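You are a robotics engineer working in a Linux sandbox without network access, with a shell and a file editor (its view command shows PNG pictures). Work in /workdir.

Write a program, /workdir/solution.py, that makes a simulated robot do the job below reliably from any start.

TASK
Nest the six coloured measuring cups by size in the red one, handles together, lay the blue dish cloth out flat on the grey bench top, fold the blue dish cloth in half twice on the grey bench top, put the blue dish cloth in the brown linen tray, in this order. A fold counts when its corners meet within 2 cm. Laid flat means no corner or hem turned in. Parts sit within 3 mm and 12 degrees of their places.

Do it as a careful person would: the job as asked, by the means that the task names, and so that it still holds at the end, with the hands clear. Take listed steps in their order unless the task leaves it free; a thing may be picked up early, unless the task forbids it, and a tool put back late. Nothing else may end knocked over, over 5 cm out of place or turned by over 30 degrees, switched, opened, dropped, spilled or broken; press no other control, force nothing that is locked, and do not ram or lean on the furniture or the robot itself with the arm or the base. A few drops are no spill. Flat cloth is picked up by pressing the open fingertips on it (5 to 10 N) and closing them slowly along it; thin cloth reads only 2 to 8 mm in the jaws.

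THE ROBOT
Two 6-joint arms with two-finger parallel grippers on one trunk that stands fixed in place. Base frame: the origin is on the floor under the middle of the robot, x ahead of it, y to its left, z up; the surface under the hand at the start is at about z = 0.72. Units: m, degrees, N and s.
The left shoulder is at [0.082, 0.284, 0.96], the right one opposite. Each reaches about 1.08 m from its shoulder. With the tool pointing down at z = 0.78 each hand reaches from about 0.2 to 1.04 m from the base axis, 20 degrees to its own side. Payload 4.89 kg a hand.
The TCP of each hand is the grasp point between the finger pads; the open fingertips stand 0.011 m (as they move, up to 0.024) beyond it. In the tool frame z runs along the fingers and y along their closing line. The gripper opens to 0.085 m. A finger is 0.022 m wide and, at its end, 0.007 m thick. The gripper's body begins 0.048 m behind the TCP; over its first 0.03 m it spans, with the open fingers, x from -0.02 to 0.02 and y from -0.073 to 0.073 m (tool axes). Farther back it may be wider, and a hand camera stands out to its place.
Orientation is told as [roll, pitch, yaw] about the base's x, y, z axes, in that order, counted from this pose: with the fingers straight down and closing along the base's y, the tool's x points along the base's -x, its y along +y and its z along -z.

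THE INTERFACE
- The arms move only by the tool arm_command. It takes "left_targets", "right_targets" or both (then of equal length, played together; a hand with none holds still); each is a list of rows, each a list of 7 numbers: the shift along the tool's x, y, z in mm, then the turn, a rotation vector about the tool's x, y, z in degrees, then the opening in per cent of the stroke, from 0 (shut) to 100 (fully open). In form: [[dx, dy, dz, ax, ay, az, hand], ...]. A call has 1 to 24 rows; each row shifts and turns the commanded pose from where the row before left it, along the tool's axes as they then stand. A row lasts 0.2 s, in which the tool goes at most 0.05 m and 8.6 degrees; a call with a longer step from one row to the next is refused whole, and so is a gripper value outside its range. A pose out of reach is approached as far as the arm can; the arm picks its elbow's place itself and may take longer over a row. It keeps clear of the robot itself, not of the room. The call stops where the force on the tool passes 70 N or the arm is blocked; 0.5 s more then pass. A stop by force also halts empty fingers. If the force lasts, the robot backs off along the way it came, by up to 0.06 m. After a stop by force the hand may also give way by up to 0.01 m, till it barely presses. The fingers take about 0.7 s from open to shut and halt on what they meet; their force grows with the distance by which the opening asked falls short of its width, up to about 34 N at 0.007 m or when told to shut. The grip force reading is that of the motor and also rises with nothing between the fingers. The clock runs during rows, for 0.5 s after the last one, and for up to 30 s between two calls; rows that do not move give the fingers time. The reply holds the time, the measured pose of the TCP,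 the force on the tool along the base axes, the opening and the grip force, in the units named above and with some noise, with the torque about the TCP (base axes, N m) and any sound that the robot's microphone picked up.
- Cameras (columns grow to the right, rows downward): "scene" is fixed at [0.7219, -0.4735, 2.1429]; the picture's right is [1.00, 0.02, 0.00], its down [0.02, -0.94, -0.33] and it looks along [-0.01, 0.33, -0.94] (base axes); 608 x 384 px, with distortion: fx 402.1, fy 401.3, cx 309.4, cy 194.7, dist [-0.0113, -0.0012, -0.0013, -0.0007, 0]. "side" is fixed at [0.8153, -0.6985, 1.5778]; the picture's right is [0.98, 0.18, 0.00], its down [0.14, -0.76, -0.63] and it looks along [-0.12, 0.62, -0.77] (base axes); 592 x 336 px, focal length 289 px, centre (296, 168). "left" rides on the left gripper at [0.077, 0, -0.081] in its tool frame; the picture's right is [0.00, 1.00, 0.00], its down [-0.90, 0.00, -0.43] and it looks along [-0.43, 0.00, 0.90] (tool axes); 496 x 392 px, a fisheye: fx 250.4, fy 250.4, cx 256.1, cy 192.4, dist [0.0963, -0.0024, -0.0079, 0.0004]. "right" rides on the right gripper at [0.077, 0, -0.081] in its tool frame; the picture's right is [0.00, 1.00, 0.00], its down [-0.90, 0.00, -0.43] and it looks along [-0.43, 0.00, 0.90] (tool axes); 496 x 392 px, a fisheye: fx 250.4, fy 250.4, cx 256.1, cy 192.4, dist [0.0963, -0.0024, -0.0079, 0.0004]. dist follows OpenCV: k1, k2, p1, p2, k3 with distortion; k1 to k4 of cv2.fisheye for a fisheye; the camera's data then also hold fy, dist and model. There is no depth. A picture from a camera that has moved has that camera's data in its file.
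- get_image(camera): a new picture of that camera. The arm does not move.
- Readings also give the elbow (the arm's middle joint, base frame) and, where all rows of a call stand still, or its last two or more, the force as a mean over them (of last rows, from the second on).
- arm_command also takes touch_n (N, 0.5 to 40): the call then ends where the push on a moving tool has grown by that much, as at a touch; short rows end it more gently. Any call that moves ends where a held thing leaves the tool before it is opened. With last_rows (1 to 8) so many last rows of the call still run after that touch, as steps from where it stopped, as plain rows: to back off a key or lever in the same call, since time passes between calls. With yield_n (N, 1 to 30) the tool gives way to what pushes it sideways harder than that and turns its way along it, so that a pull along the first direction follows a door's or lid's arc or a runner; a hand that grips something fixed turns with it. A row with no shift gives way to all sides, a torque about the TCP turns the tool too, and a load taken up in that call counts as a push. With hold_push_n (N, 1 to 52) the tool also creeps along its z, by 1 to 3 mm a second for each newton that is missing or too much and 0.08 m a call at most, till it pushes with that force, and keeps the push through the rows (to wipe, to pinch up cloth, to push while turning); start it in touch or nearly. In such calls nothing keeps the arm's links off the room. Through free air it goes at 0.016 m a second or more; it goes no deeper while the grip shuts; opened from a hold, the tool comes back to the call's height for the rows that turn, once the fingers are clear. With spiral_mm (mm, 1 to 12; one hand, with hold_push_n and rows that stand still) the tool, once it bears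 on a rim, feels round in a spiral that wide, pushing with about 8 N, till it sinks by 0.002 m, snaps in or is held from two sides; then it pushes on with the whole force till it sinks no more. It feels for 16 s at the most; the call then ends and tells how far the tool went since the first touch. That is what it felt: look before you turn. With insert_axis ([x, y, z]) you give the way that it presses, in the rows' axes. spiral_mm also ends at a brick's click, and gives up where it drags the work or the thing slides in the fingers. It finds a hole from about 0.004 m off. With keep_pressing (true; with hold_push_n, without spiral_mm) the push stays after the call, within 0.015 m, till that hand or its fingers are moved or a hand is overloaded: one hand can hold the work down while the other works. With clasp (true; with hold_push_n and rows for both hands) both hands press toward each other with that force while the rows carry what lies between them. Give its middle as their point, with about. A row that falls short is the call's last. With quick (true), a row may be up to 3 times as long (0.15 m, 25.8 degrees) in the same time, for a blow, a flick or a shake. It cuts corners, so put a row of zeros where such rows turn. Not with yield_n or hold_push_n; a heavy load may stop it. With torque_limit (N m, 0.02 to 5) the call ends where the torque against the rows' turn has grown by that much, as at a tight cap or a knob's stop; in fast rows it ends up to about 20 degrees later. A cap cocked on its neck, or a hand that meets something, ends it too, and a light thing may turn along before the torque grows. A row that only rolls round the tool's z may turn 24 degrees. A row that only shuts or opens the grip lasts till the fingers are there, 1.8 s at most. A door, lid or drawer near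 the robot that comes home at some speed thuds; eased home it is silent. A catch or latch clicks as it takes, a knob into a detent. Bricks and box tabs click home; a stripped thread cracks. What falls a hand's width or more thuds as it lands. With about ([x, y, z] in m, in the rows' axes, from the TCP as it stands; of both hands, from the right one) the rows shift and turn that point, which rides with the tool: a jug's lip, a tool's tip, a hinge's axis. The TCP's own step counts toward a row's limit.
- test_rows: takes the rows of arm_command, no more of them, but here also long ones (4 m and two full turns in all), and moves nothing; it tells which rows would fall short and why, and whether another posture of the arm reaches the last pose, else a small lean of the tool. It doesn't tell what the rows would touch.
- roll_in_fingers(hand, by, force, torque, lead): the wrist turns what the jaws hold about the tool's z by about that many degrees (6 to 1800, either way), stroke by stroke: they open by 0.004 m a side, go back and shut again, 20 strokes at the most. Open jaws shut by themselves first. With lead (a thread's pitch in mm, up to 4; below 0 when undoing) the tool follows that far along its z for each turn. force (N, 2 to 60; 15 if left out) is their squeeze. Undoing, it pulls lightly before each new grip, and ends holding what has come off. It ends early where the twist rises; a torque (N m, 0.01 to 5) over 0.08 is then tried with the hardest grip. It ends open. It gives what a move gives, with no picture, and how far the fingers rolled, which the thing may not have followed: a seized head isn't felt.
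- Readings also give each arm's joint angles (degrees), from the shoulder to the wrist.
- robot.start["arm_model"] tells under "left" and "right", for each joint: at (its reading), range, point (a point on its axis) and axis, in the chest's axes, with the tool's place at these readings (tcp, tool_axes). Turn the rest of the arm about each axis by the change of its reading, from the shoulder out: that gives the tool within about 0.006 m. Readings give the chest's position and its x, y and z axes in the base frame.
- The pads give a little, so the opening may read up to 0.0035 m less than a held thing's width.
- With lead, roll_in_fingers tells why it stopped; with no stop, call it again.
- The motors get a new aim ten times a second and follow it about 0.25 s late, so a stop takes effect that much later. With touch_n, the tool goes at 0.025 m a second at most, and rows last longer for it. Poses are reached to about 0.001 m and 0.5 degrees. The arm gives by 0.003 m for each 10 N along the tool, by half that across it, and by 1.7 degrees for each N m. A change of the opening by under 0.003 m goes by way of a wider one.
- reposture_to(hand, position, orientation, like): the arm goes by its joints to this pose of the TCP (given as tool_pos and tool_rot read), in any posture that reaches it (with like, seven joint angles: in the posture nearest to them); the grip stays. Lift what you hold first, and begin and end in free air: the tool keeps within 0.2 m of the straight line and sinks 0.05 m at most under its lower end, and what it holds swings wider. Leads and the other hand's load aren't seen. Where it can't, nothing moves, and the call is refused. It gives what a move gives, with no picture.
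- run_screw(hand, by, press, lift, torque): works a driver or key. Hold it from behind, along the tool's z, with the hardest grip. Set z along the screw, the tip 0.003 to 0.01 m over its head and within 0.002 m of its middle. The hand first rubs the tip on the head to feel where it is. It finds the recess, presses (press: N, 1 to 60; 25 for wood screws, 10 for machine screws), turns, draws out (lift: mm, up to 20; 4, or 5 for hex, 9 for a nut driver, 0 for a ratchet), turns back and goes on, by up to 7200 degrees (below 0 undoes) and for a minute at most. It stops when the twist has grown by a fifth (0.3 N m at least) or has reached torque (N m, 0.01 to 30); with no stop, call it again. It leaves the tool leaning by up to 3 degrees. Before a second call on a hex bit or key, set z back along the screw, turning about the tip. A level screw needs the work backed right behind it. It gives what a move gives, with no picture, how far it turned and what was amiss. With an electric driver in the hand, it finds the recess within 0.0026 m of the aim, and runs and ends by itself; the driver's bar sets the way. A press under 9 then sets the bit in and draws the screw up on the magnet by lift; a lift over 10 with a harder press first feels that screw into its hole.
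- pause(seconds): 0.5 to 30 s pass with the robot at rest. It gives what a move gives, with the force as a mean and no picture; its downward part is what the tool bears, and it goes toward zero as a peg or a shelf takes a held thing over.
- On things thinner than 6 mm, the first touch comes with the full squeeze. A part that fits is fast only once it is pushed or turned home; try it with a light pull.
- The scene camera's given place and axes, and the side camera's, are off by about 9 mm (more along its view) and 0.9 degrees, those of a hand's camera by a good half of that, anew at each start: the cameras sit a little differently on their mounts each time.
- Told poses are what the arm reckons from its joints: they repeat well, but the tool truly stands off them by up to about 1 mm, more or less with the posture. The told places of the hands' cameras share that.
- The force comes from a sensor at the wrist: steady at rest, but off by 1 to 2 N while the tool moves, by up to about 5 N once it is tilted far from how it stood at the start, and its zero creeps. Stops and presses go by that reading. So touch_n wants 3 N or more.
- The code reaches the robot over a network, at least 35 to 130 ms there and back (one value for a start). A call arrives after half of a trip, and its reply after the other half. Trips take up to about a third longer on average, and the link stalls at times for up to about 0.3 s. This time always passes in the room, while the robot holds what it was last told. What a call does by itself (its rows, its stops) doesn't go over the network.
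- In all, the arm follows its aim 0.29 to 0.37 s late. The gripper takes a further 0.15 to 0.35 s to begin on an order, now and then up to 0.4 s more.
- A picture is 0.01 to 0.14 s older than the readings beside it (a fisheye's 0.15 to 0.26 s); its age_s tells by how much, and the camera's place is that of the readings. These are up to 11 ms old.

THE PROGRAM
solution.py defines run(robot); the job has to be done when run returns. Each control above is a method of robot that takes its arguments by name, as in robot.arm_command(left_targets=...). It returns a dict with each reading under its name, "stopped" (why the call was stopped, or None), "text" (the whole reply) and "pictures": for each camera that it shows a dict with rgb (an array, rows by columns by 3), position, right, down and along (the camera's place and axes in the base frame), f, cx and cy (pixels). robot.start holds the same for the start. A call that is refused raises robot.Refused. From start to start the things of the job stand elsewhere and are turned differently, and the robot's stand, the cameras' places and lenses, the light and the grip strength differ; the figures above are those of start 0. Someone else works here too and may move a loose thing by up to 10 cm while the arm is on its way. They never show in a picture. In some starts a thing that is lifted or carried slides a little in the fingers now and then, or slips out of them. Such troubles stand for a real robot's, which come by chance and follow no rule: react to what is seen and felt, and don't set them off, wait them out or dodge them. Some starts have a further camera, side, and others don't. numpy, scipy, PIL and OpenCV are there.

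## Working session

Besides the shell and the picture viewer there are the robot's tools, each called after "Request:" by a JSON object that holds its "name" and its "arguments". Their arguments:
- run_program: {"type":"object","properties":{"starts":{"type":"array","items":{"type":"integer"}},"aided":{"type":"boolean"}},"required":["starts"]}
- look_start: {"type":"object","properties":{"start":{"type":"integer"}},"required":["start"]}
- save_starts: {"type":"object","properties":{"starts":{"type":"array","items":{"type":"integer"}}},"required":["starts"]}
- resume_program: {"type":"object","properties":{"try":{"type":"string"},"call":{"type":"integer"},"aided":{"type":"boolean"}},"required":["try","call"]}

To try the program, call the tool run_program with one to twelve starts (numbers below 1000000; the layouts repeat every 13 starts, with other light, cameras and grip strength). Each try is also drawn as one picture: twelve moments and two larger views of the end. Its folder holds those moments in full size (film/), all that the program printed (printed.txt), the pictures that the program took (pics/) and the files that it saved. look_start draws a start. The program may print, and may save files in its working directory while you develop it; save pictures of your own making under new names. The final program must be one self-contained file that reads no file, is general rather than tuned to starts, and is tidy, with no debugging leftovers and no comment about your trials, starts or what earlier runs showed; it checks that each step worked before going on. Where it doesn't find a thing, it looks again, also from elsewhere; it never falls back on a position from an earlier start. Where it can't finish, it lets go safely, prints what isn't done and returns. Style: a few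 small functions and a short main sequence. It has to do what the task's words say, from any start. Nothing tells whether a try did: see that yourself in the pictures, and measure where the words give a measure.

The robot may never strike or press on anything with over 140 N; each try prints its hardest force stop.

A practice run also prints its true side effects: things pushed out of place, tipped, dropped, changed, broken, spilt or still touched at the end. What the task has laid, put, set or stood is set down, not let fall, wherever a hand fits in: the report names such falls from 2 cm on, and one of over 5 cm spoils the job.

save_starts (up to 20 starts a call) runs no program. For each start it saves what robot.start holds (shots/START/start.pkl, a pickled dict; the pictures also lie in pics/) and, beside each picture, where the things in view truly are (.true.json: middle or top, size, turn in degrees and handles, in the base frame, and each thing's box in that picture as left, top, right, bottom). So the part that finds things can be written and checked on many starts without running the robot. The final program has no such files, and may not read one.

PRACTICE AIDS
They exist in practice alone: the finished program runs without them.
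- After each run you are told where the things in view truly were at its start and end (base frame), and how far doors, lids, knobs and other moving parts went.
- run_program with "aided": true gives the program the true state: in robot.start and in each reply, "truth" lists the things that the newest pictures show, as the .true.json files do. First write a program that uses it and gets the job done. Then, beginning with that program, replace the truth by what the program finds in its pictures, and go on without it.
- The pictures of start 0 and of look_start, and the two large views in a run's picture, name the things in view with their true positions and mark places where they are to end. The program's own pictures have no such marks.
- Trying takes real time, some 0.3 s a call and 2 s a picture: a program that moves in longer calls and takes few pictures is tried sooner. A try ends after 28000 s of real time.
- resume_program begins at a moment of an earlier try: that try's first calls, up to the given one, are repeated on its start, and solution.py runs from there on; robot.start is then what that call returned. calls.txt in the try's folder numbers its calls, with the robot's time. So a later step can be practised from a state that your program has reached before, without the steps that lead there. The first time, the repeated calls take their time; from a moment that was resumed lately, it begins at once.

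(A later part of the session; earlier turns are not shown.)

```bash
cd /workdir && cat src/fold.py src/dbg.py src/expA.py src/expE.py src/expF.py src/expG.py src/exph.py
```

```text
Box = namedtuple("Box", "middle yaw depth width filled")
LEAN = 35                              # of the hands while they lay a folded cloth down
BITE = 0.04                            # how much of the folded cloth the fingers take in


def outline_box(top):
    """The least rectangle round the cloth: its depth lies along the heading yaw, which is within 45 degrees of x."""
    yaw = wrap(4 * cv2.minAreaRect(top.body[:, :2].astype(np.float32))[2]) / 4
    spots = top.body @ turn(UP, yaw)
    low, high = np.percentile(spots, [0.1, 99.9], axis=0)
    depth, width, _ = high - low + CELL
    return Box(turn(UP, yaw) @ (low + high) / 2, yaw, depth, width, top.area / (depth * width))


def laying_curve(end, yaw, run, hanging):
    """The fingertips' way while they lay so much hanging cloth down toward the robot."""
    return [end + run * (1 - t) * heading(yaw) + hanging * (1 - t ** 1.8) * UP for t in np.linspace(0, 1, 15)]


def slip_out(rig, back):
    """Opens the leaning hands with their lower fingers kept in place, and draws them back from the crease, then up."""
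    paths = {}
    for h in holding(rig):
        opened = rig.pos(h) + 0.02 * rig.rot(h)[:, 1] * np.sign(rig.rot(h)[2, 1])
        paths[h] = [(opened, None, 0.04), *STILL * 2, (opened + back, None, None), (opened + 1.2 * back + 0.09 * UP, None, None)]
    rig.move(paths, step=0.01)


def fold(rig, bench, middle, yaw, span, gap, facing, force):
    """Pinches the cloth on its middle line, lifts it till both halves hang and lays it down; gives the new top view."""
    turn_in(rig, middle, yaw, facing, gap)
    come_down(rig, pair(middle, yaw, span, facing, gap=gap))
    curve = laying_curve(bench.at(max(bench.edge + 0.1, 0.56), 0.014), 0, 0.28, (SIDE - gap) / 2)
    if not pinch(rig, {h: np.zeros(3) for h in HANDS}, force):
        let_go(rig)
    elif (carry(rig, swing(middle + 0.17 * UP, yaw, curve[0] + 0.01 * UP, span, facing, LEAN), 0.025)
          and not phase(rig, 'hang') and carry(rig, [pair(point, 0, span, facing, LEAN) for point in curve[1:] + curve[-1:]], 0.04)):
        phase(rig, 'laid')
        slip_out(rig, -0.06 * heading(0))
    else:
        haul(rig, bench)
    return see_cloth(rig, bench, curve[-1] + [0.07, 0, 0])


def fold_twice(rig, bench, ring):
    """Folds the flat cloth in half and in half again; gives its outline's box, or None if a fold is off."""
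    middles = [(a.pos + b.pos) / 2 for a, b in zip(ring, ring[1:] + ring)]
    right, *_, left = sorted(middles, key=lambda point: point[1])
    yaw = bearing(left - right) - 90
    top = fold(rig, bench, (left + right) / 2, yaw, 0.262, P['gap1'], IN, 7)
    strip = outline_box(top)
    boxed(top, strip, 'fold1')
    if not (strip.depth < SIDE / 2 + 0.015 and abs(strip.width - SIDE) < 0.025):
        return None
    white_hem = unit(sum((corner.kind - 0.5) * corner.pos for corner in ring)) @ heading(yaw + 90)
    middle = strip.middle + (0.081 - strip.depth / 2) * heading(strip.yaw) + WHITE_HEM / 2 * white_hem * heading(strip.yaw + 90)
    top = fold(rig, bench, middle, strip.yaw + 90, 0.116, P['gap2'], OUT, P['force2'])
    square = outline_box(top)
    boxed(top, square, 'fold2', [middle])
    return square if max(square.depth, square.width) < SIDE / 2 + 0.025 else None


def take_folded(rig, square):
    """Pinches all layers of the folded cloth at its crease with the right hand; tells whether it has them."""
    ahead = heading(square.yaw)
    grip = Grip(square.middle + (BITE - square.depth / 2) * ahead, ahead, BITE + 0.014, heading(square.yaw + 90))
    rot = down(square.yaw + 90)
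    come_down(rig, {"right": (tip_pose(start_of(grip) + 0.004 * UP, rot, grip.gap), rot, grip.gap)})
    return pinch(rig, {"right": grip.pos - start_of(grip)})


def put_in_tray(rig, bench, square):
    """Carries the folded cloth to the tray and lays it in; gives the top view that follows."""
    if take_folded(rig, square):
        phase(rig, 'taken', 'right')
        yaw, hanging = bench.tray.yaw, SIDE / 2 - BITE
        end = bench.tray.middle + (BITE - SIDE / 4) * heading(yaw) + 0.014 * UP
        curve = [pair(point, yaw, 0, OUT, LEAN, splay=0) for point in laying_curve(end, yaw, 0.2, hanging + 0.01)]
        lift = pair(square.middle + 0.2 * UP, square.yaw, 0, OUT, LEAN / 2, splay=0)
        over = pair(end + 0.2 * heading(yaw) + 0.19 * UP, yaw, 0, OUT, LEAN, splay=0)
        if carry(rig, [lift, over, curve[0]], 0.025, ["right"]) and not phase(rig, 'hang', 'right') and carry(rig, curve[1:] + curve[-1:], 0.04, ["right"]):
            phase(rig, 'laid', 'right')
            slip_out(rig, -0.045 * heading(yaw) + 0.02 * UP)
    let_go(rig)
    top = see_cloth(rig, bench, bench.tray.middle)
    boxed(top, outline_box(top), 'tray')
    return top

import pickle, time
LOG = []
def say(*a):
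    with open('out.txt', 'a') as f:
        print(*[np.round(x, 4).tolist() if isinstance(x, (np.ndarray, float)) else x for x in a], file=f)
def cloth(arms):
    for th in getattr(arms, 'shot', arms.now).get('truth', []):
        if th['name'] == 'blue dish cloth':
            return th
def thing(arms, name):
    for th in getattr(arms, 'shot', {}).get('truth', []) + arms.robot.start.get('truth', []):
        if th['name'] == name:
            return th
def keep(entry):
    LOG.append(entry)
    with open('log.pkl', 'ab') as f:
        pickle.dump(entry, f)
def snap(arms, cam, tag):
    if cam not in HANDS and cam not in arms.robot.start['pictures']: return
    arms.picture(cam)
    keep((tag, cam, {**arms.now, **arms.shot}))
    c = cloth(arms)
    say('pic', len(LOG) - 1, tag, cam, arms.now['time_s'], c and (c['own_corners'], c['lies_open'], c['top_z']))
    return c
_move = Arms.move
def _checked(self, paths, **k):
    s = _move(self, paths, **k)
    for h, path in paths.items():
        goal = [p for p, _, _ in path if p is not None]
        if 'touch_n' not in k and (s or (goal and 'hold_push_n' not in k and np.linalg.norm(goal[-1] - self.pos(h)) > 0.012)):
            say('!!SHORT', h, self.now['time_s'], np.array(goal[-1] if goal else [0]), self.pos(h), s, self.width(h), self.force(h))
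    return s
Arms.move = _checked
NPIC = [0]
def sides(c):
    oc = np.array(c['own_corners'])
    return (np.linalg.norm(oc - np.roll(oc, 1, 0), axis=1) * 1000).round().astype(int).tolist()
def gaps(c):
    c = np.array(c['own_corners']); return sorted(int(round(1000 * np.linalg.norm(c[i] - c[j]))) for i, j in itertools.combinations(range(4), 2))
def shown(top, corners, plan, tag, points=()):
    rig = RIG[0]; im = RIG[1].sample(top.points)[:, :, ::-1].astype(np.float32)
    im = np.clip(im * min(2.2, 225 / np.percentile(im, 98)), 0, 255).astype(np.uint8)
    px = lambda q: tuple(int(round(a)) for a in ((q - top.origin)[1::-1] / CELL))
    for k in corners:
        cv2.putText(im, '%d' % (k.fit * 100), px(k.pos), 0, 0.38, (0, 0, 0), 1)
    c = cloth(rig)
    for k in (c['own_corners'] if c else []): cv2.circle(im, px(np.array(k)), 2, (0, 0, 255), -1)
    for h, g in (plan.grips if plan else {}).items():
        s = start_of(g); cv2.line(im, px(s - g.inward * g.gap / 2), px(s + g.inward * g.gap / 2), (0, 255, 255) if h == 'left' else (0, 128, 255), 2)
    for p in points: cv2.circle(im, px(p), 2, (0, 255, 0), -1)
    cv2.imwrite('top_%02d_%s.png' % (NPIC[0], tag), im[20:-20, 20:-20])
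    say('SEE', NPIC[0], '#%d' % (len(LOG) - 1), tag, 't', rig.now['time_s'], 'area %.3f' % (top.area / SIDE ** 2), [int(k.fit * 100) for k in corners],
        c and ('open', c['lies_open'], sides(c) if tag in ('p', 'open') else gaps(c), c['top_z']),
        plan and 'plan facing %d yaw %d span %.3f/%.3f away %d' % (plan.facing, plan.yaw, plan.span, plan.hold.length, plan.away))
    NPIC[0] += 1
RIG = []
_view = Rig.view
def _logged(self, hand):
    v = _view(self, hand)
    RIG[:] = [self, v]
    keep(('view', hand, {**self.now, **self.shot, 'mount': self.mount[hand]}))
    return v
Rig.view = _logged
def report(rig, colours, name, cup):
    t = [t for t in rig.shot.get('truth', []) if t['name'] == name + ' nesting cup']
    line = ['cup', len(LOG) - 1, name]
    if cup:
        line += ['fit %.2f tilt %.0f' % (cup.fit, tilt_of(cup)), cup.rim.round(3), '%.0f' % bearing(cup.axes[:, 0])]
        if t:
            t = t[0]; p = np.array(t['centre']) - (t['size'][0] - t['size'][1]) / 2 * heading(t['yaw']) + 0.028 * UP
            line += ['err', ((cup.rim - p) * 1000).round(1), '%.1f' % wrap(bearing(cup.axes[:, 0]) - t['yaw']), t['tilt']]
    say(*line)
def told(rig, bench):
    b, tr, bo = (thing(rig, n) for n in ('grey bench top', 'linen tray', 'drying board'))
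    say('BENCH', bench.edge, bench.lane, bench.tray.middle, bench.tray.yaw, bench.board,
        b and tr and bo and ('err', round(bench.edge - b['top'][0] + 0.345, 3), (bench.tray.middle - tr['top']).round(3).tolist(), round(bench.board[1] - bo['centre'][1] + 0.125, 3)))
def fresh(robot):
    """For resumed tries."""
    robot.start = {**robot.start, **robot.pause(seconds=0.5)}
    rig = Rig.__new__(Rig); Arms.__init__(rig, robot)
    rig.mount = {h: (np.zeros(6), 9) for h in HANDS}
    rig.move({h: [(PARK[h], down(), STROKE)] + STILL * 2 for h in HANDS})
    for h in HANDS: rig.view(h)
    robot.start['pictures'] = {}
    return rig
def fake_nest(rig, bench):
    bench.nest = [Cup('red', bench.board + [0.03, 0.047, 0.088], turn(UP, 90))]
def true_bench(rig):
    b = Bench.__new__(Bench); top, tr, bo = (thing(rig, n) for n in ('grey bench top', 'linen tray', 'drying board'))
    b.edge = top['top'][0] - 0.345; b.tray = Tray(np.array(tr['top']), wrap(4 * tr['yaw']) / 4)
    b.board = np.array([bo['centre'][0], bo['centre'][1] - 0.125, 0.72]); fake_nest(rig, b)
    return b
REC = {}

import json, random
RECS = []; VARY = {}; STATE = [None]
def record(rig, top, corners):
    c = cloth(rig)
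    if not c: return
    STATE[0] = dict(own=c['own_corners'], open=c['lies_open'], topz=c['top_z'], area=top.area / SIDE ** 2, fits=[(k.pos[:2].tolist(), k.fit) for k in corners], flat=bool(open_ring(top, corners)))
    if RECS and 'after' not in RECS[-1]: RECS[-1]['after'] = STATE[0]
    json.dump(RECS, open('recs.json', 'w'), default=float)
    rnd = random.Random(int(top.blue.sum() * 1000)); P.update({k: rnd.choice(v) for k, v in VARY.items()}); REC.clear()
def recorded(plan):
    RECS.append(dict(P=dict(P), before=STATE[0], facing=plan.facing, hem=plan.hold.hem, away=bool(plan.away), yaw=plan.yaw, span=plan.span, length=plan.hold.length, grips={h: [g.pos.tolist(), g.inward.tolist()] for h, g in plan.grips.items()}, **REC))
def boxed(top, box, tag, points=()):
    shown(top, [], None, tag, points); c = cloth(RIG[0])
    say('BOX', tag, box.middle[:2].round(3), 'yaw %.1f depth %.3f width %.3f filled %.2f' % box[1:], c and c['own_corners'])

def closed(rig, ring):
    rig.picture('right'); c = None
    for e in LOG[::-1]:
        c = c or next((t for t in e[2].get('truth', []) if t['name'] == 'blue dish cloth'), None)
    oc = np.array(c['own_corners'])
    say('CLOSE #%d' % (len(LOG) - 4), rig.now['time_s'], sides(c), c['top_z'], 'seen %d' % (1000 * shortest_side(ring)[0]) if None not in ring else '',
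        *['None' if k is None else '%.1f:%d,%d' % (k.fit, *np.round((oc[np.linalg.norm(oc - k.pos, axis=1).argmin()] - k.pos) @ k.hems.T * 1000)) for k in ring])
def phase(rig, tag, cam='left'):
    rig.picture(cam); keep((tag, cam, {**rig.now, **rig.shot})); c = cloth(rig)
    if c:
        oc = np.array(c['own_corners']); say('PH #%d' % (len(LOG) - 1), tag, gaps(c), ((oc - level(oc.mean(0)) - 0.72 * UP) * 1000).round().astype(int).tolist(), c['top_z'])
def run(robot):
    mock = robot.start.get('mock')
    rig = Rig(robot); bench = true_bench(rig) if mock else Bench(rig); told(rig, bench)
    try:
        if not mock: nest_cups(rig, bench)
        say('NESTED', rig.now['time_s'])
        for cycle in range(2):
            square = fold_twice(rig, bench, lay_flat(rig, bench))
            if mock:
                fold(rig, bench, bench.at(max(bench.edge + 0.1, 0.56) + 0.08), 90, 0.116, P['gap2'], OUT, 12)
                square = Box(bench.at(max(bench.edge + 0.1, 0.56) + 0.055), 0, 0.16, 0.17, 1)
                top = see_cloth(rig, bench, bench.at(0.7)); ring = open_ring(top, find_corners(top))
                sweep(rig, bench, ring[0]); smooth(rig, bench, 0.31, ring[0], ring[1]); smooth(rig, bench, 0.31, ring[1], ring[2]); smooth(rig, bench, 0.31, ring[2], ring[3]); fetch(rig, bench, top, [])
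            if square: put_in_tray(rig, bench, square)
            if mock or rig.now['time_s'] > 480: break
    except Stuck as e:
        print(e)
def tru(rig, tag, order):
    rig.picture('left'); keep((tag, 'left', {**rig.now, **rig.shot})); c = cloth(rig)
    oc = np.array(c['own_corners']); r = ((oc[order] - oc.mean(0) * [1, 1, 0] - [0, 0, 0.72]) * 1000).round().astype(int)
    say('#%d' % (len(LOG) - 1), '%-6s' % tag, ' '.join('%4d %4d %3d |' % tuple(v) for v in r), gaps(c)[-1], [round(rig.width(h) * 1000, 1) for h in HANDS], (oc.mean(0) - (rig.pos('left') + rig.pos('right')) / 2)[:2].round(3), rig.now['time_s'])
def run(robot):
    rig = fresh(robot); bench = true_bench(rig)
    top = see_cloth(rig, bench, bench.at(0.65)); strip = outline_box(top)
    order = [0, 1, 2, 3]
    tru(rig, 'strip', order)
    yaw = strip.yaw - 90; middle = strip.middle; span = 0.116; gap = 0.083
    turn_in(rig, middle, yaw, OUT, gap)
    come_down(rig, pair(middle, yaw, span, OUT, gap=gap))
    pinch(rig, {h: np.zeros(3) for h in HANDS}, 12)
    e = bench.edge
    def go(points, step=0.03): return carry(rig, [pair(bench.at(x, z), 0, span, OUT, lean) for x, z, lean in points + points[-1:]], step)
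    carry(rig, swing(middle + 0.17 * UP, yaw, bench.at(e - 0.035, 0.18), span, OUT), 0.025)
    go([(e - 0.035, 0.18, 0)]); tru(rig, 'hang', order); snap(rig, 'side', 'hang')
    go([(e - 0.035, 0.07, 0), (e + 0.04, 0.04, -20), (e + 0.09, 0.02, -35), (e + 0.17, 0.014, -35)]); tru(rig, 'edge1', order); snap(rig, 'side', 'edge1')
    go([(e + 0.12, 0.1, -15), (e + 0.06, 0.18, 0), (e - 0.035, 0.18, 0)]); tru(rig, 'hang', order)
    go([(e - 0.035, 0.1, 0), (e + 0.06, 0.07, 0), (e + 0.12, 0.04, -10), (e + 0.17, 0.014, -35)]); tru(rig, 'edge2', order)
    go([(e + 0.12, 0.1, -15), (e + 0.06, 0.18, 0), (e - 0.035, 0.18, 0)]); tru(rig, 'hang', order)
    go([(e - 0.035, 0.07, -35), (e - 0.025, 0.035, -45), (e + 0.03, 0.025, -45), (e + 0.17, 0.02, -45)]); tru(rig, 'edge3', order)
    go([(e + 0.14, 0.1, -15), (e + 0.14, 0.18, 0), (0.84, 0.16, 35)]); tru(rig, 'hang', order)
    curve = laying_curve(bench.at(0.56, 0.014), 0, 0.28, (SIDE - gap) / 2)
    carry(rig, [pair(point, 0, span, OUT, LEAN) for point in curve[1:] + curve[-1:]], 0.04); tru(rig, 'toward', order)
    go([(0.62, 0.1, 15), (0.64, 0.18, 0), (e - 0.035, 0.18, 0)]); tru(rig, 'hang', order)
    go([(e - 0.035, 0.07, 0), (e + 0.04, 0.04, -20), (e + 0.09, 0.02, -35), (e + 0.17, 0.014, -35)]); tru(rig, 'edge1', order)
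    slip_out(rig, 0.06 * heading(0))
    top = see_cloth(rig, bench, bench.at(e + 0.12)); boxed(top, outline_box(top), 'fold2'); tru(rig, 'end', order)
def tru(rig, tag, order=[0, 1, 2, 3], cam='right'):
    rig.picture(cam); keep((tag, cam, {**rig.now, **rig.shot})); c = cloth(rig)
    if not c: return say(tag, 'unseen')
    oc = np.array(c['own_corners']); r = ((oc[order] - oc.mean(0) * [1, 1, 0] - [0, 0, 0.72]) * 1000).round().astype(int)
    say('#%d' % (len(LOG) - 1), '%-6s' % tag, ' '.join('%4d %4d %3d |' % tuple(v) for v in r), gaps(c)[-1], round(rig.width('right') * 1000, 1), oc.mean(0)[:2].round(3), c['centre'], rig.now['time_s'])
def run(robot):
    rig = fresh(robot); bench = true_bench(rig); e = bench.edge
    top = see_cloth(rig, bench, bench.at(0.6)); sq = outline_box(top)
    tru(rig, 'start')
    way = bench.tray.yaw - 90; d = heading(way); by = way - sq.yaw
    S = level(bench.tray.middle - 0.265 * d) + BENCH_Z * UP
    rot = down(15 - by)
    come_down(rig, {'right': reached('right', sq.middle + 0.008 * UP, rot, STROKE)})
    rig.move({'right': STILL * 5 + [reached('right', p + 0.003 * UP, down(y), STROKE) for p, y in ((bench.at(e + 0.14), 15 - by), (bench.at(max(S[0], e + 0.14)), 15), (S, 15))] + STILL}, step=0.012, spin=6, hold_push_n=5); tru(rig, 'slide')
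    rig.go('right', rig.pos('right') + 0.08 * UP)
    top = see_cloth(rig, bench, S); sq = outline_box(top); boxed(top, sq, 'staged'); say(S, way)
    turns = round((way + 180 - sq.yaw) / 90)
    sq = Box(sq.middle, sq.yaw + 90 * turns, *((sq.depth, sq.width) if turns % 2 == 0 else (sq.width, sq.depth)), sq.filled)
    ahead = heading(sq.yaw)
    grip = Grip(sq.middle + (BITE - sq.depth / 2) * ahead, ahead, BITE + 0.014, heading(sq.yaw + 90))
    rot = down(sq.yaw - 90)
    come_down(rig, {"right": (tip_pose(start_of(grip) + 0.004 * UP, rot, grip.gap), rot, grip.gap)})
    pinch(rig, {"right": grip.pos - start_of(grip)}); tru(rig, 'taken')
    def pose(s, h, lean):
        r = turn(heading(way + 90), lean) @ down(way + 90)
        return tip_pose(level(bench.tray.middle) + s * d + (BENCH_Z + h) * UP, r, 0), r, 0
    for tag, pts in (('up', [(-0.2, 0.072, 35)]), ('rim', [(-0.12, 0.072, 35)]), ('mid', [(-0.06, 0.072, 35), (-0.02, 0.055, 35)]), ('laid', [(0.04, 0.025, 35), (0.055, 0.017, 35)])):
        rig.move({'right': [pose(*p) for p in pts] + STILL * 2}, step=0.012); tru(rig, tag); snap(rig, 'left', tag)
    slip_out(rig, 0.035 * d + 0.025 * UP)
    top = see_cloth(rig, bench, bench.tray.middle); boxed(top, outline_box(top), 'tray'); tru(rig, 'end')
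def run(robot):
    rig = Arms(robot)
    rig.move({h: [(PARK[h] + [0, 0.05 * OUTWARD[h], 0.05], down(), None)] for h in HANDS})
    first = True
    for hand in HANDS[::-1]:
      for x, y in ((0.394, -0.1), (0.394, 0.0), (0.394, 0.08), (0.444, -0.1), (0.444, 0.0), (0.444, 0.1), (0.494, 0.0), (0.544, -0.06)):
        line = []
        for yaw in (-30, 0, 30, 45):
          for cam in (1, -1):
            best = 0
            for lean in (30, 40, 50, 60, 70):
                r = turn(heading(yaw * -OUTWARD[hand] + 90), -lean) @ down(yaw * -OUTWARD[hand] + 90 * cam)
                p = tip_pose(np.array([x, y, 0.728]), r, 0)
                rows = rig.rows({hand: [(p + 0.15 * UP + [0.08, 0, 0], r, None), (p + [0, 0, 0.03], r, None), (p, r, None)]}, 0.3, 40)[hand]
                rep = robot.test_rows(**{hand + '_targets': rows})
                text = rep['text']
                if first: say(rep.keys(), text); first = False
                if 'short' in text and 'no row' not in text.lower() and 'none' not in text.lower():
                    if x == 0.444 and y == 0 and yaw == 0: say(lean, text)
                    break
                best = lean
            line.append('%d/%d:%d' % (yaw, cam, best))
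        say(hand, x, y, *line)
class Bench:
    def __init__(self, rig):
        b = thing(rig, 'grey bench top')['top']; self.z = 0.72; self.edge = b[0] - 0.345
        tr = thing(rig, 'linen tray'); a = np.radians(tr['yaw'])
        self.tray, self.tray_yaw = np.array(tr['top']), tr['yaw']
        self.board = b[1] + 0.1675 if thing(rig, 'drying board') is None else thing(rig, 'drying board')['centre'][1] - 0.1675
        self.lane = (self.board + tr['top'][1] + 0.11 * (abs(np.cos(a)) + abs(np.sin(a)))) / 2
    def free(self, p):
        d = p - self.tray
        return min(max(abs(d @ heading(self.tray_yaw)), abs(d @ heading(self.tray_yaw + 90))) - 0.11, p[0] - self.edge + 0.012)
def sides(c):
    oc = np.array(c['own_corners'])
    return np.round(np.linalg.norm(oc - np.roll(oc, 1, 0), axis=1), 3)
def see(rig, bench, x, tag):
    mid = np.array([x, bench.lane, bench.z + 0.001])
    v = rig.look('right', mid, 0.5)
    top = TopView(v, mid); cs = find_corners(top, 0.8)
    im = draw(v, top, cs); c = cloth(rig)
    say('SEE', tag, rig.now['time_s'], 'open', c['lies_open'], sides(c), c['own_corners'], 'area', top.area / SIDE ** 2, [(k.kind, round(float(k.fit), 2), k.pos[:2].round(3).tolist()) for k in cs])
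    return top, cs, im

def fresh(robot):
    robot.start = {**robot.start, **robot.pause(seconds=0.5)}
    rig = Rig.__new__(Rig); Arms.__init__(rig, robot)
    rig.mount = {h: (np.zeros(6), 9) for h in HANDS}
    rig.move({h: [(PARK[h], down(), STROKE)] + STILL * 2 for h in HANDS})
    for h in HANDS:
        rig.view(h); robot.start['truth'] = robot.start.get('truth', []) + rig.shot['truth']
    rig.picture('scene'); robot.start['truth'] += rig.shot['truth']
    return rig
def own(rig):
    return np.array(cloth(rig)['own_corners'])
```

```bash
cd /workdir && cat src/cup_do.py
```

```text
GRIP_DEPTH = 0.013                     # how far the fingertips reach down a cup's side
ABOVE_CUPS = 0.11                      # what is this high over the bench passes over all cups
SEARCH = [(-0.07, 0), (-0.16, 0.12), (-0.16, -0.16), (0.1, 0.12), (0.1, -0.16), (-0.1, -0.42)]


def rim_grip(cup, spin, lean):
    """The tool pose that holds a cup across its rim."""
    rot = cup.axes @ turn(UP, spin) @ turn([0, 1, 0], lean) @ DOWN
    return cup.rim + (GRIP_DEPTH - tip_reach(2 * CUPS[cup.name].radius)) * rot[:, 2], rot


def tipping_axis(cup):
    """The level axis about which a cup has fallen over."""
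    return unit(np.cross(UP, cup.axes[:, 2]) if tilt_of(cup) < 140 else level(cup.axes[:, 0]))


def waist_grip(cup, side, lean):
    """The tool pose that holds a fallen cup by its waist, leaning toward its mouth."""
    across = tipping_axis(cup)
    along = turn(across, lean) @ -UP
    waist = cup.rim - CUP_HEIGHT / 2 * cup.axes[:, 2]
    return (waist + (0.009 - tip_reach(2 * CUPS[cup.name].radius)) * along,
            np.stack([np.cross(side * across, along), side * across, along], axis=1))


def cup_gap(cup):
    return min(2 * CUPS[cup.name].radius + 0.014, STROKE)


def finger_points(pos, rot, gap):
    """Points on the outside of both fingers, from their tips back to the gripper's body."""
    tip = tip_reach(gap)
    shape = [(gap / 2, tip), (gap / 2 + 0.008, tip), (gap / 2 + 0.014, tip - 0.02), (gap / 2 + 0.03, tip - 0.05)]
    return pos + np.array([[x, side * y, z] for x in (-0.011, 0, 0.011) for side in (1, -1) for y, z in shape]) @ rot.T


def cup_distance(cups, points):
    """How far each point is from the nearest of these cups."""
    distances = []
    for cup in cups:
        x, y, z = ((points - cup.rim) @ cup.axes).T
        distances.append(np.max([np.hypot(x, y) - CUPS[cup.name].radius, z, -CUP_HEIGHT - z], axis=0))
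        distances.append(np.max([np.abs(y) - HANDLE[1], x - HANDLE[0], -x, z, -HANDLE[2] - z], axis=0))
    return np.min(distances, axis=0)


def strain(pose, cup, neighbours):
    """Zero if the left hand reaches this grip on a cup and is clear of the bench and the other cups."""
    pos, rot = pose
    balls = pos + HAND_BALLS[2:, :3] @ rot.T
    room = np.r_[np.minimum(cup_distance(neighbours, balls), balls[:, 2] - lowest(cup)) - HAND_BALLS[2:, 3],
                 cup_distance(neighbours, finger_points(pos, rot, cup_gap(cup)))]
    beyond = max(stretch("left", p, rot) for p in (pos, pos - 0.04 * rot[:, 2])) - FULL_STRETCH
    wound = abs(wrist_roll("left", pos, rot)) - FULL_ROLL + 6
    return 400 * max(0.012 - room.min(), 0) + 500 * max(beyond, 0) + 3 * max(wound, 0)


def choose_grip(cup, neighbours, nest):
    """The spin and lean of the rim grip that suits best, both here and over the nest."""
    def cost(grip):
        here, over = rim_grip(cup, *grip), cup._replace(rim=nest.rim + 0.05 * UP, axes=nest.axes)
        return (abs(grip[0]) / 40 + abs(grip[1]) / 15 + 2 * here[1][2, 2] ** 3
                + strain(here, cup, neighbours) + strain(rim_grip(over, *grip), over, neighbours))

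    spins = [flip + spin for flip in (0, 180) for spin in (-35, -18, 0, 18, 35)]
    return min(itertools.product(spins, range(-30, 31, 6)), key=cost)


def bare_spots(colours, bench):
    """The places near the cups that lie farthest from any change of colour."""
    x, y = np.meshgrid(np.arange(bench.edge, bench.edge + 0.4, 0.004), np.arange(-0.3, 0.25, 0.004) + bench.cups[1])
    grid = np.stack([x, y, np.full(x.shape, BENCH_Z + 0.006)], axis=-1)
    tint = colours.vivid[..., None] * np.stack([np.cos(np.radians(colours.hue)), np.sin(np.radians(colours.hue))], axis=-1)
    layers = colours.view.sample(grid, np.dstack([tint, 1 - colours.black]).astype(np.float32))
    change = cv2.morphologyEx(cv2.blur(layers, (3, 3)), cv2.MORPH_GRADIENT, np.ones((5, 5))).max(axis=2)
    room = ndimage.distance_transform_edt(np.pad((change < 0.15) & (layers[..., 2] > 0.5), 1))[1:-1, 1:-1][::5, ::5]
    return grid[::5, ::5][room >= min(11, 0.9 * room.max())]


class Nester:
    """Nests the cups with the left hand."""

    def __init__(self, rig, bench):
        self.rig, self.bench = rig, bench
        self.cups, self.nest, self.held = {}, ["red"], None     # held is a cup in the tool's frame

    def pose(self):
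        return self.rig.pos("left"), self.rig.rot("left")

    def in_hand(self):
        pos, rot = self.pose()
        return self.held._replace(rim=pos + rot @ self.held.rim, axes=rot @ self.held.axes)

    def hold(self, cup):
        pos, rot = self.pose()
        self.held = cup._replace(rim=(cup.rim - pos) @ rot, axes=rot.T @ cup.axes)

    def holding(self):
        return abs(self.rig.width("left") - 2 * CUPS[self.held.name].radius + 0.002) < 0.005

    def pose_for(self, rim, axes):
        """The tool pose that brings the held cup to this place."""
        rot = axes @ self.held.axes.T
        return rim - rot @ self.held.rim, rot

    def neighbours(self, name):
        return [cup for cup in self.cups.values() if cup.name != name]

    def colours(self, view):
        """A picture's colours; the cup in the hand is measured anew and then blanked out."""
        colours = Colours(view)
        if self.held:
            cup = refine_cup(colours, self.in_hand(), (16, 12, 8, 5, 3, 2))
            say('held', cup.fit, (cup.rim - self.in_hand().rim) * 1000, tilt_of(cup))
            if cup.fit > 0.4:
                self.hold(cup)
            colours.black[silhouette(view, self.in_hand()) > 0] = 1
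        return colours

    def find(self, colours, name):
        """Notes a cup's pose if the picture shows it."""
        depth = self.nest.index(name) if name in self.nest else 0
        cup = find_cup(colours, name, BENCH_Z + NEST_STEP * (depth + bool(depth)), depth > 0)
        report(self.rig, colours, name, cup)
        if cup and cup.fit > 0.5:
            self.cups[name] = cup
            return cup

    def search(self, name):
        """Looks over the bench from several places till the cup shows; notes the loose cups on the way."""
        for shift in SEARCH:
            colours = self.colours(self.rig.look("left", self.bench.cups + [*shift, 0], 0.42))
            wanted = [name] if self.held else [n for n in CUPS if n == name or n not in self.nest]
            if name in [n for n in wanted if self.find(colours, n)]:
                return self.cups[name]
        raise Stuck(f"the {name} cup is nowhere in sight")

    def inspect(self, name):
        """A cup's pose from a close look; with a cup in the hand the look goes past that one."""
        cup = self.cups.get(name)
        for _ in range(6):
            aim = cup or self.search(name)
            yaw = bearing(aim.axes[:, 0])
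            target = aim.rim + 0.11 * heading(yaw + 90) * bool(self.held)
            cup = self.find(self.colours(self.rig.look("left", target, 0.22 + 0.04 * bool(self.held), yaw)), name)
            if cup and np.linalg.norm(cup.rim - aim.rim) < 0.03:
                return cup
        raise Stuck(f"the {name} cup can't be made out")

    def rise(self):
        """Takes the hand, and what it holds, up over all cups."""
        pos, rot = self.pose()
        low = lowest(self.in_hand()) if self.held else pos[2] - 0.04
        up = pos + max(BENCH_Z + ABOVE_CUPS - low, 0) * UP
        self.rig.move({"left": [(pos + 0.3 * (up - pos), None, None), (up, leaned("left", up, rot), None)]}, step=0.025)

    def carry(self, rim, axes):
        """Takes the held cup across at its height, then down to this place; tells whether it is still held."""
        pos, rot = self.pose_for(rim, axes)
        over = level(pos) + max(pos[2], self.rig.pos("left")[2]) * UP
        self.rig.move({"left": [(over, leaned("left", over, rot), None), (pos, rot, None)] + STILL * 2}, step=0.035)
        return self.holding()

    def take(self, cup, grip):
        """Grips a cup after a last look at it and lifts it; tells whether the hand has it."""
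        rig, (pos, rot) = self.rig, grip(cup)
        rig.go("left", pos - 0.09 * rot[:, 2], leaned("left", pos - 0.09 * rot[:, 2], rot), cup_gap(cup))
        for _ in range(3):
            rig.move({"left": [(pos - 0.035 * rot[:, 2] * (1 + (tilt_of(cup) > 50)), rot, None)] + STILL * 2})
            colours = Colours(rig.view("left"))
            cup = refine_cup(colours, cup, (12, 8, 5, 3, 2))
            report(rig, colours, cup.name, cup)
            if cup.fit < 0.45:
                return False
            aimed, (pos, rot) = pos, grip(cup)
            if np.linalg.norm(pos - aimed) < 0.006:
                break
        rig.go("left", pos - 0.02 * rot[:, 2] * (1 + (tilt_of(cup) > 50)), rot)
        if rig.go("left", pos, step=0.005, touch_n=4) or np.linalg.norm(rig.pos("left") - pos) > 0.003:
            say('blocked', rig.now['stopped'], rig.pos('left') - pos)
            return False
        rig.go("left", gap=0.0)
        self.hold(cup)
        say('width', rig.width('left'), rig.force('left'))
        if self.holding():
            self.rise()
        return self.holding()

    def release(self):
        """Opens the fingers and draws them back, then up."""
        pos, rot = self.pose()
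        gap = min(self.rig.width("left") + 0.016, STROKE)
        self.rig.move({"left": [(None, None, gap), *STILL, (pos - 0.04 * rot[:, 2], None, None)]}, step=0.02)
        self.held = None
        self.rise()
        self.rig.go("left", gap=STROKE)

    def stand_up(self, cup):
        """Sets a fallen cup down on a bare spot: a quarter turn more upright, or else where the hand can do that."""
        neighbours, quarter = self.neighbours(cup.name), min(tilt_of(cup), 94)
        spots = bare_spots(Colours(self.rig.look("left", self.bench.cups - [0.06, 0, 0], 0.45)), self.bench)

        def cost(option):
            side, lean, righting = option
            after = cup._replace(axes=turn(tipping_axis(cup), -righting) @ cup.axes)
            pos, rot = waist_grip(cup, side, lean)
            balls = (pos - cup.rim + HAND_BALLS[:, :3] @ rot.T) @ cup.axes @ after.axes.T + cup.rim
            low = (balls[2:, 2] - HAND_BALLS[2:, 3]).min() - lowest(after)
            return strain((pos, rot), cup, neighbours) + 400 * max(0.012 - low, 0) + 3 * (righting == 0) + abs(lean - righting / 2) / 40

        side, lean, righting = min(itertools.product((1, -1), range(-30, 61, 5), (quarter, 0)), key=cost)
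        say('stand', side, lean, righting, cost((side, lean, righting)), len(spots))
        if not self.take(cup, lambda seen: waist_grip(seen, side, lean)):
            return
        axes = turn(tipping_axis(cup), -righting) @ cup.axes
        places = [cup._replace(rim=spot + CUP_HEIGHT / 2 * level(turn(UP, yaw) @ axes[:, 2]), axes=turn(UP, yaw) @ axes)
                  for spot in spots[::1 + len(spots) // 40] for yaw in range(0, 360, 20)]
        places = [place._replace(rim=place.rim + (BENCH_Z + 0.006 - lowest(place)) * UP) for place in places]

        def crowding(place):
            regrip = waist_grip(place, 1, 45) if tilt_of(place) > 50 else rim_grip(place, 0, 0)
            room = cup_distance(neighbours, np.vstack(cup_parts(place))).min()
            return (strain(self.pose_for(place.rim, place.axes), place, neighbours) + strain(regrip, place, neighbours)
                    + 100 * max(0.04 - room, 0))

        place = min(places, key=crowding)
        say('place', place.rim, bearing(place.axes[:, 0]), crowding(place))
        self.rig.go("left", self.rig.pos("left") + 0.04 * UP, leaned("left", self.rig.pos("left") + 0.04 * UP, self.pose()[1]))
        if self.carry(place.rim + 0.025 * UP, place.axes):
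            s = self.rig.go("left", self.rig.pos("left") - 0.04 * UP, step=0.005, touch_n=3)
            say('set', s)
            self.cups[cup.name] = self.in_hand()

    def align(self):
        """Brings the held cup over the nest, handle over handle; gives the nest's top cup, or None if the cup is lost."""
        name = self.nest[-1]
        for _ in range(6):
            known = self.cups[name]
            if not self.carry(known.rim + (CUP_HEIGHT + 0.02) * UP, turn(UP, bearing(known.axes[:, 0]))):
                return None
            colours = self.colours(self.rig.view("left"))
            top = refine_cup(colours, known, (10, 6, 4, 3, 2), upright=True, turning=False)
            report(self.rig, colours, name, top)
            if top.fit < 0.45 or np.linalg.norm(level(top.rim - known.rim)) > 0.005:
                self.rise()
                self.inspect(name)
            elif np.linalg.norm(level(top.rim - self.in_hand().rim)) < 0.005 and tilt_of(self.in_hand()) < 5:
                self.cups[name] = top
                return top

    def insert(self):
        """Lowers the held cup into the nest till the fingertips are just over it; tells whether it got there."""
        for _ in range(3):
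            top = self.align()
            if top is None:
                return False
            pos, rot = self.pose_for(top.rim, top.axes)
            pos = pos + max(top.rim[2] + 0.002 - finger_points(pos, rot, self.rig.width("left"))[:, 2].min(), 0.006) * UP
            self.rig.go("left", level(pos) + (self.rig.pos("left")[2] - 0.012) * UP, rot)
            s = self.rig.go("left", pos, step=0.005, touch_n=4)
            say('insert', s, (self.rig.pos('left') - pos) * 1000, self.rig.force('left'))
            if self.rig.pos("left")[2] < pos[2] + 0.008:
                return True
            self.rise()
        return False

    def seated(self, name):
        """Whether a close look shows the cup down in the nest, with its handle on the others."""
        top = self.cups[self.nest[-1]]
        expected = top._replace(name=name, rim=top.rim + NEST_STEP * UP, nested=True)
        colours = Colours(self.rig.look("left", expected.rim, 0.17, bearing(top.axes[:, 0])))
        cup = refine_cup(colours, expected, (6, 4, 3, 2))
        report(self.rig, colours, name, cup)
        say('seated', (cup.rim - expected.rim) * 1000, tilt_of(cup), wrap(bearing(cup.axes[:, 0]) - bearing(top.axes[:, 0])))
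        if cup.fit > 0.45 and np.linalg.norm(cup.rim - expected.rim) < 0.006 and cup.axes[:, 0] @ top.axes[:, 0] > 0.99:
            self.cups[name] = cup._replace(axes=top.axes)
            return True
        return False

    def add(self, name):
        """Puts a cup into the nest, however often it has to be picked up for that."""
        for _ in range(8):
            cup, lowered = self.inspect(name), False
            if tilt_of(cup) > 50:
                self.stand_up(cup)
            else:
                grip = choose_grip(cup, self.neighbours(name), self.cups[self.nest[-1]])
                say('grip', name, grip)
                lowered = self.take(cup, lambda seen: rim_grip(seen, *grip)) and self.insert()
            say('TRY', name, lowered, self.rig.now['time_s'], self.rig.width('left'))
            self.release()
            if lowered and self.seated(name):
                return self.nest.append(name)
        raise Stuck(f"the {name} cup isn't nested")


def nest_cups(rig, bench):
    nester = Nester(rig, bench)
    nester.inspect("red")
    for name in list(CUPS)[1:]:
        nester.add(name)
    bench.nest = list(nester.cups.values())
```

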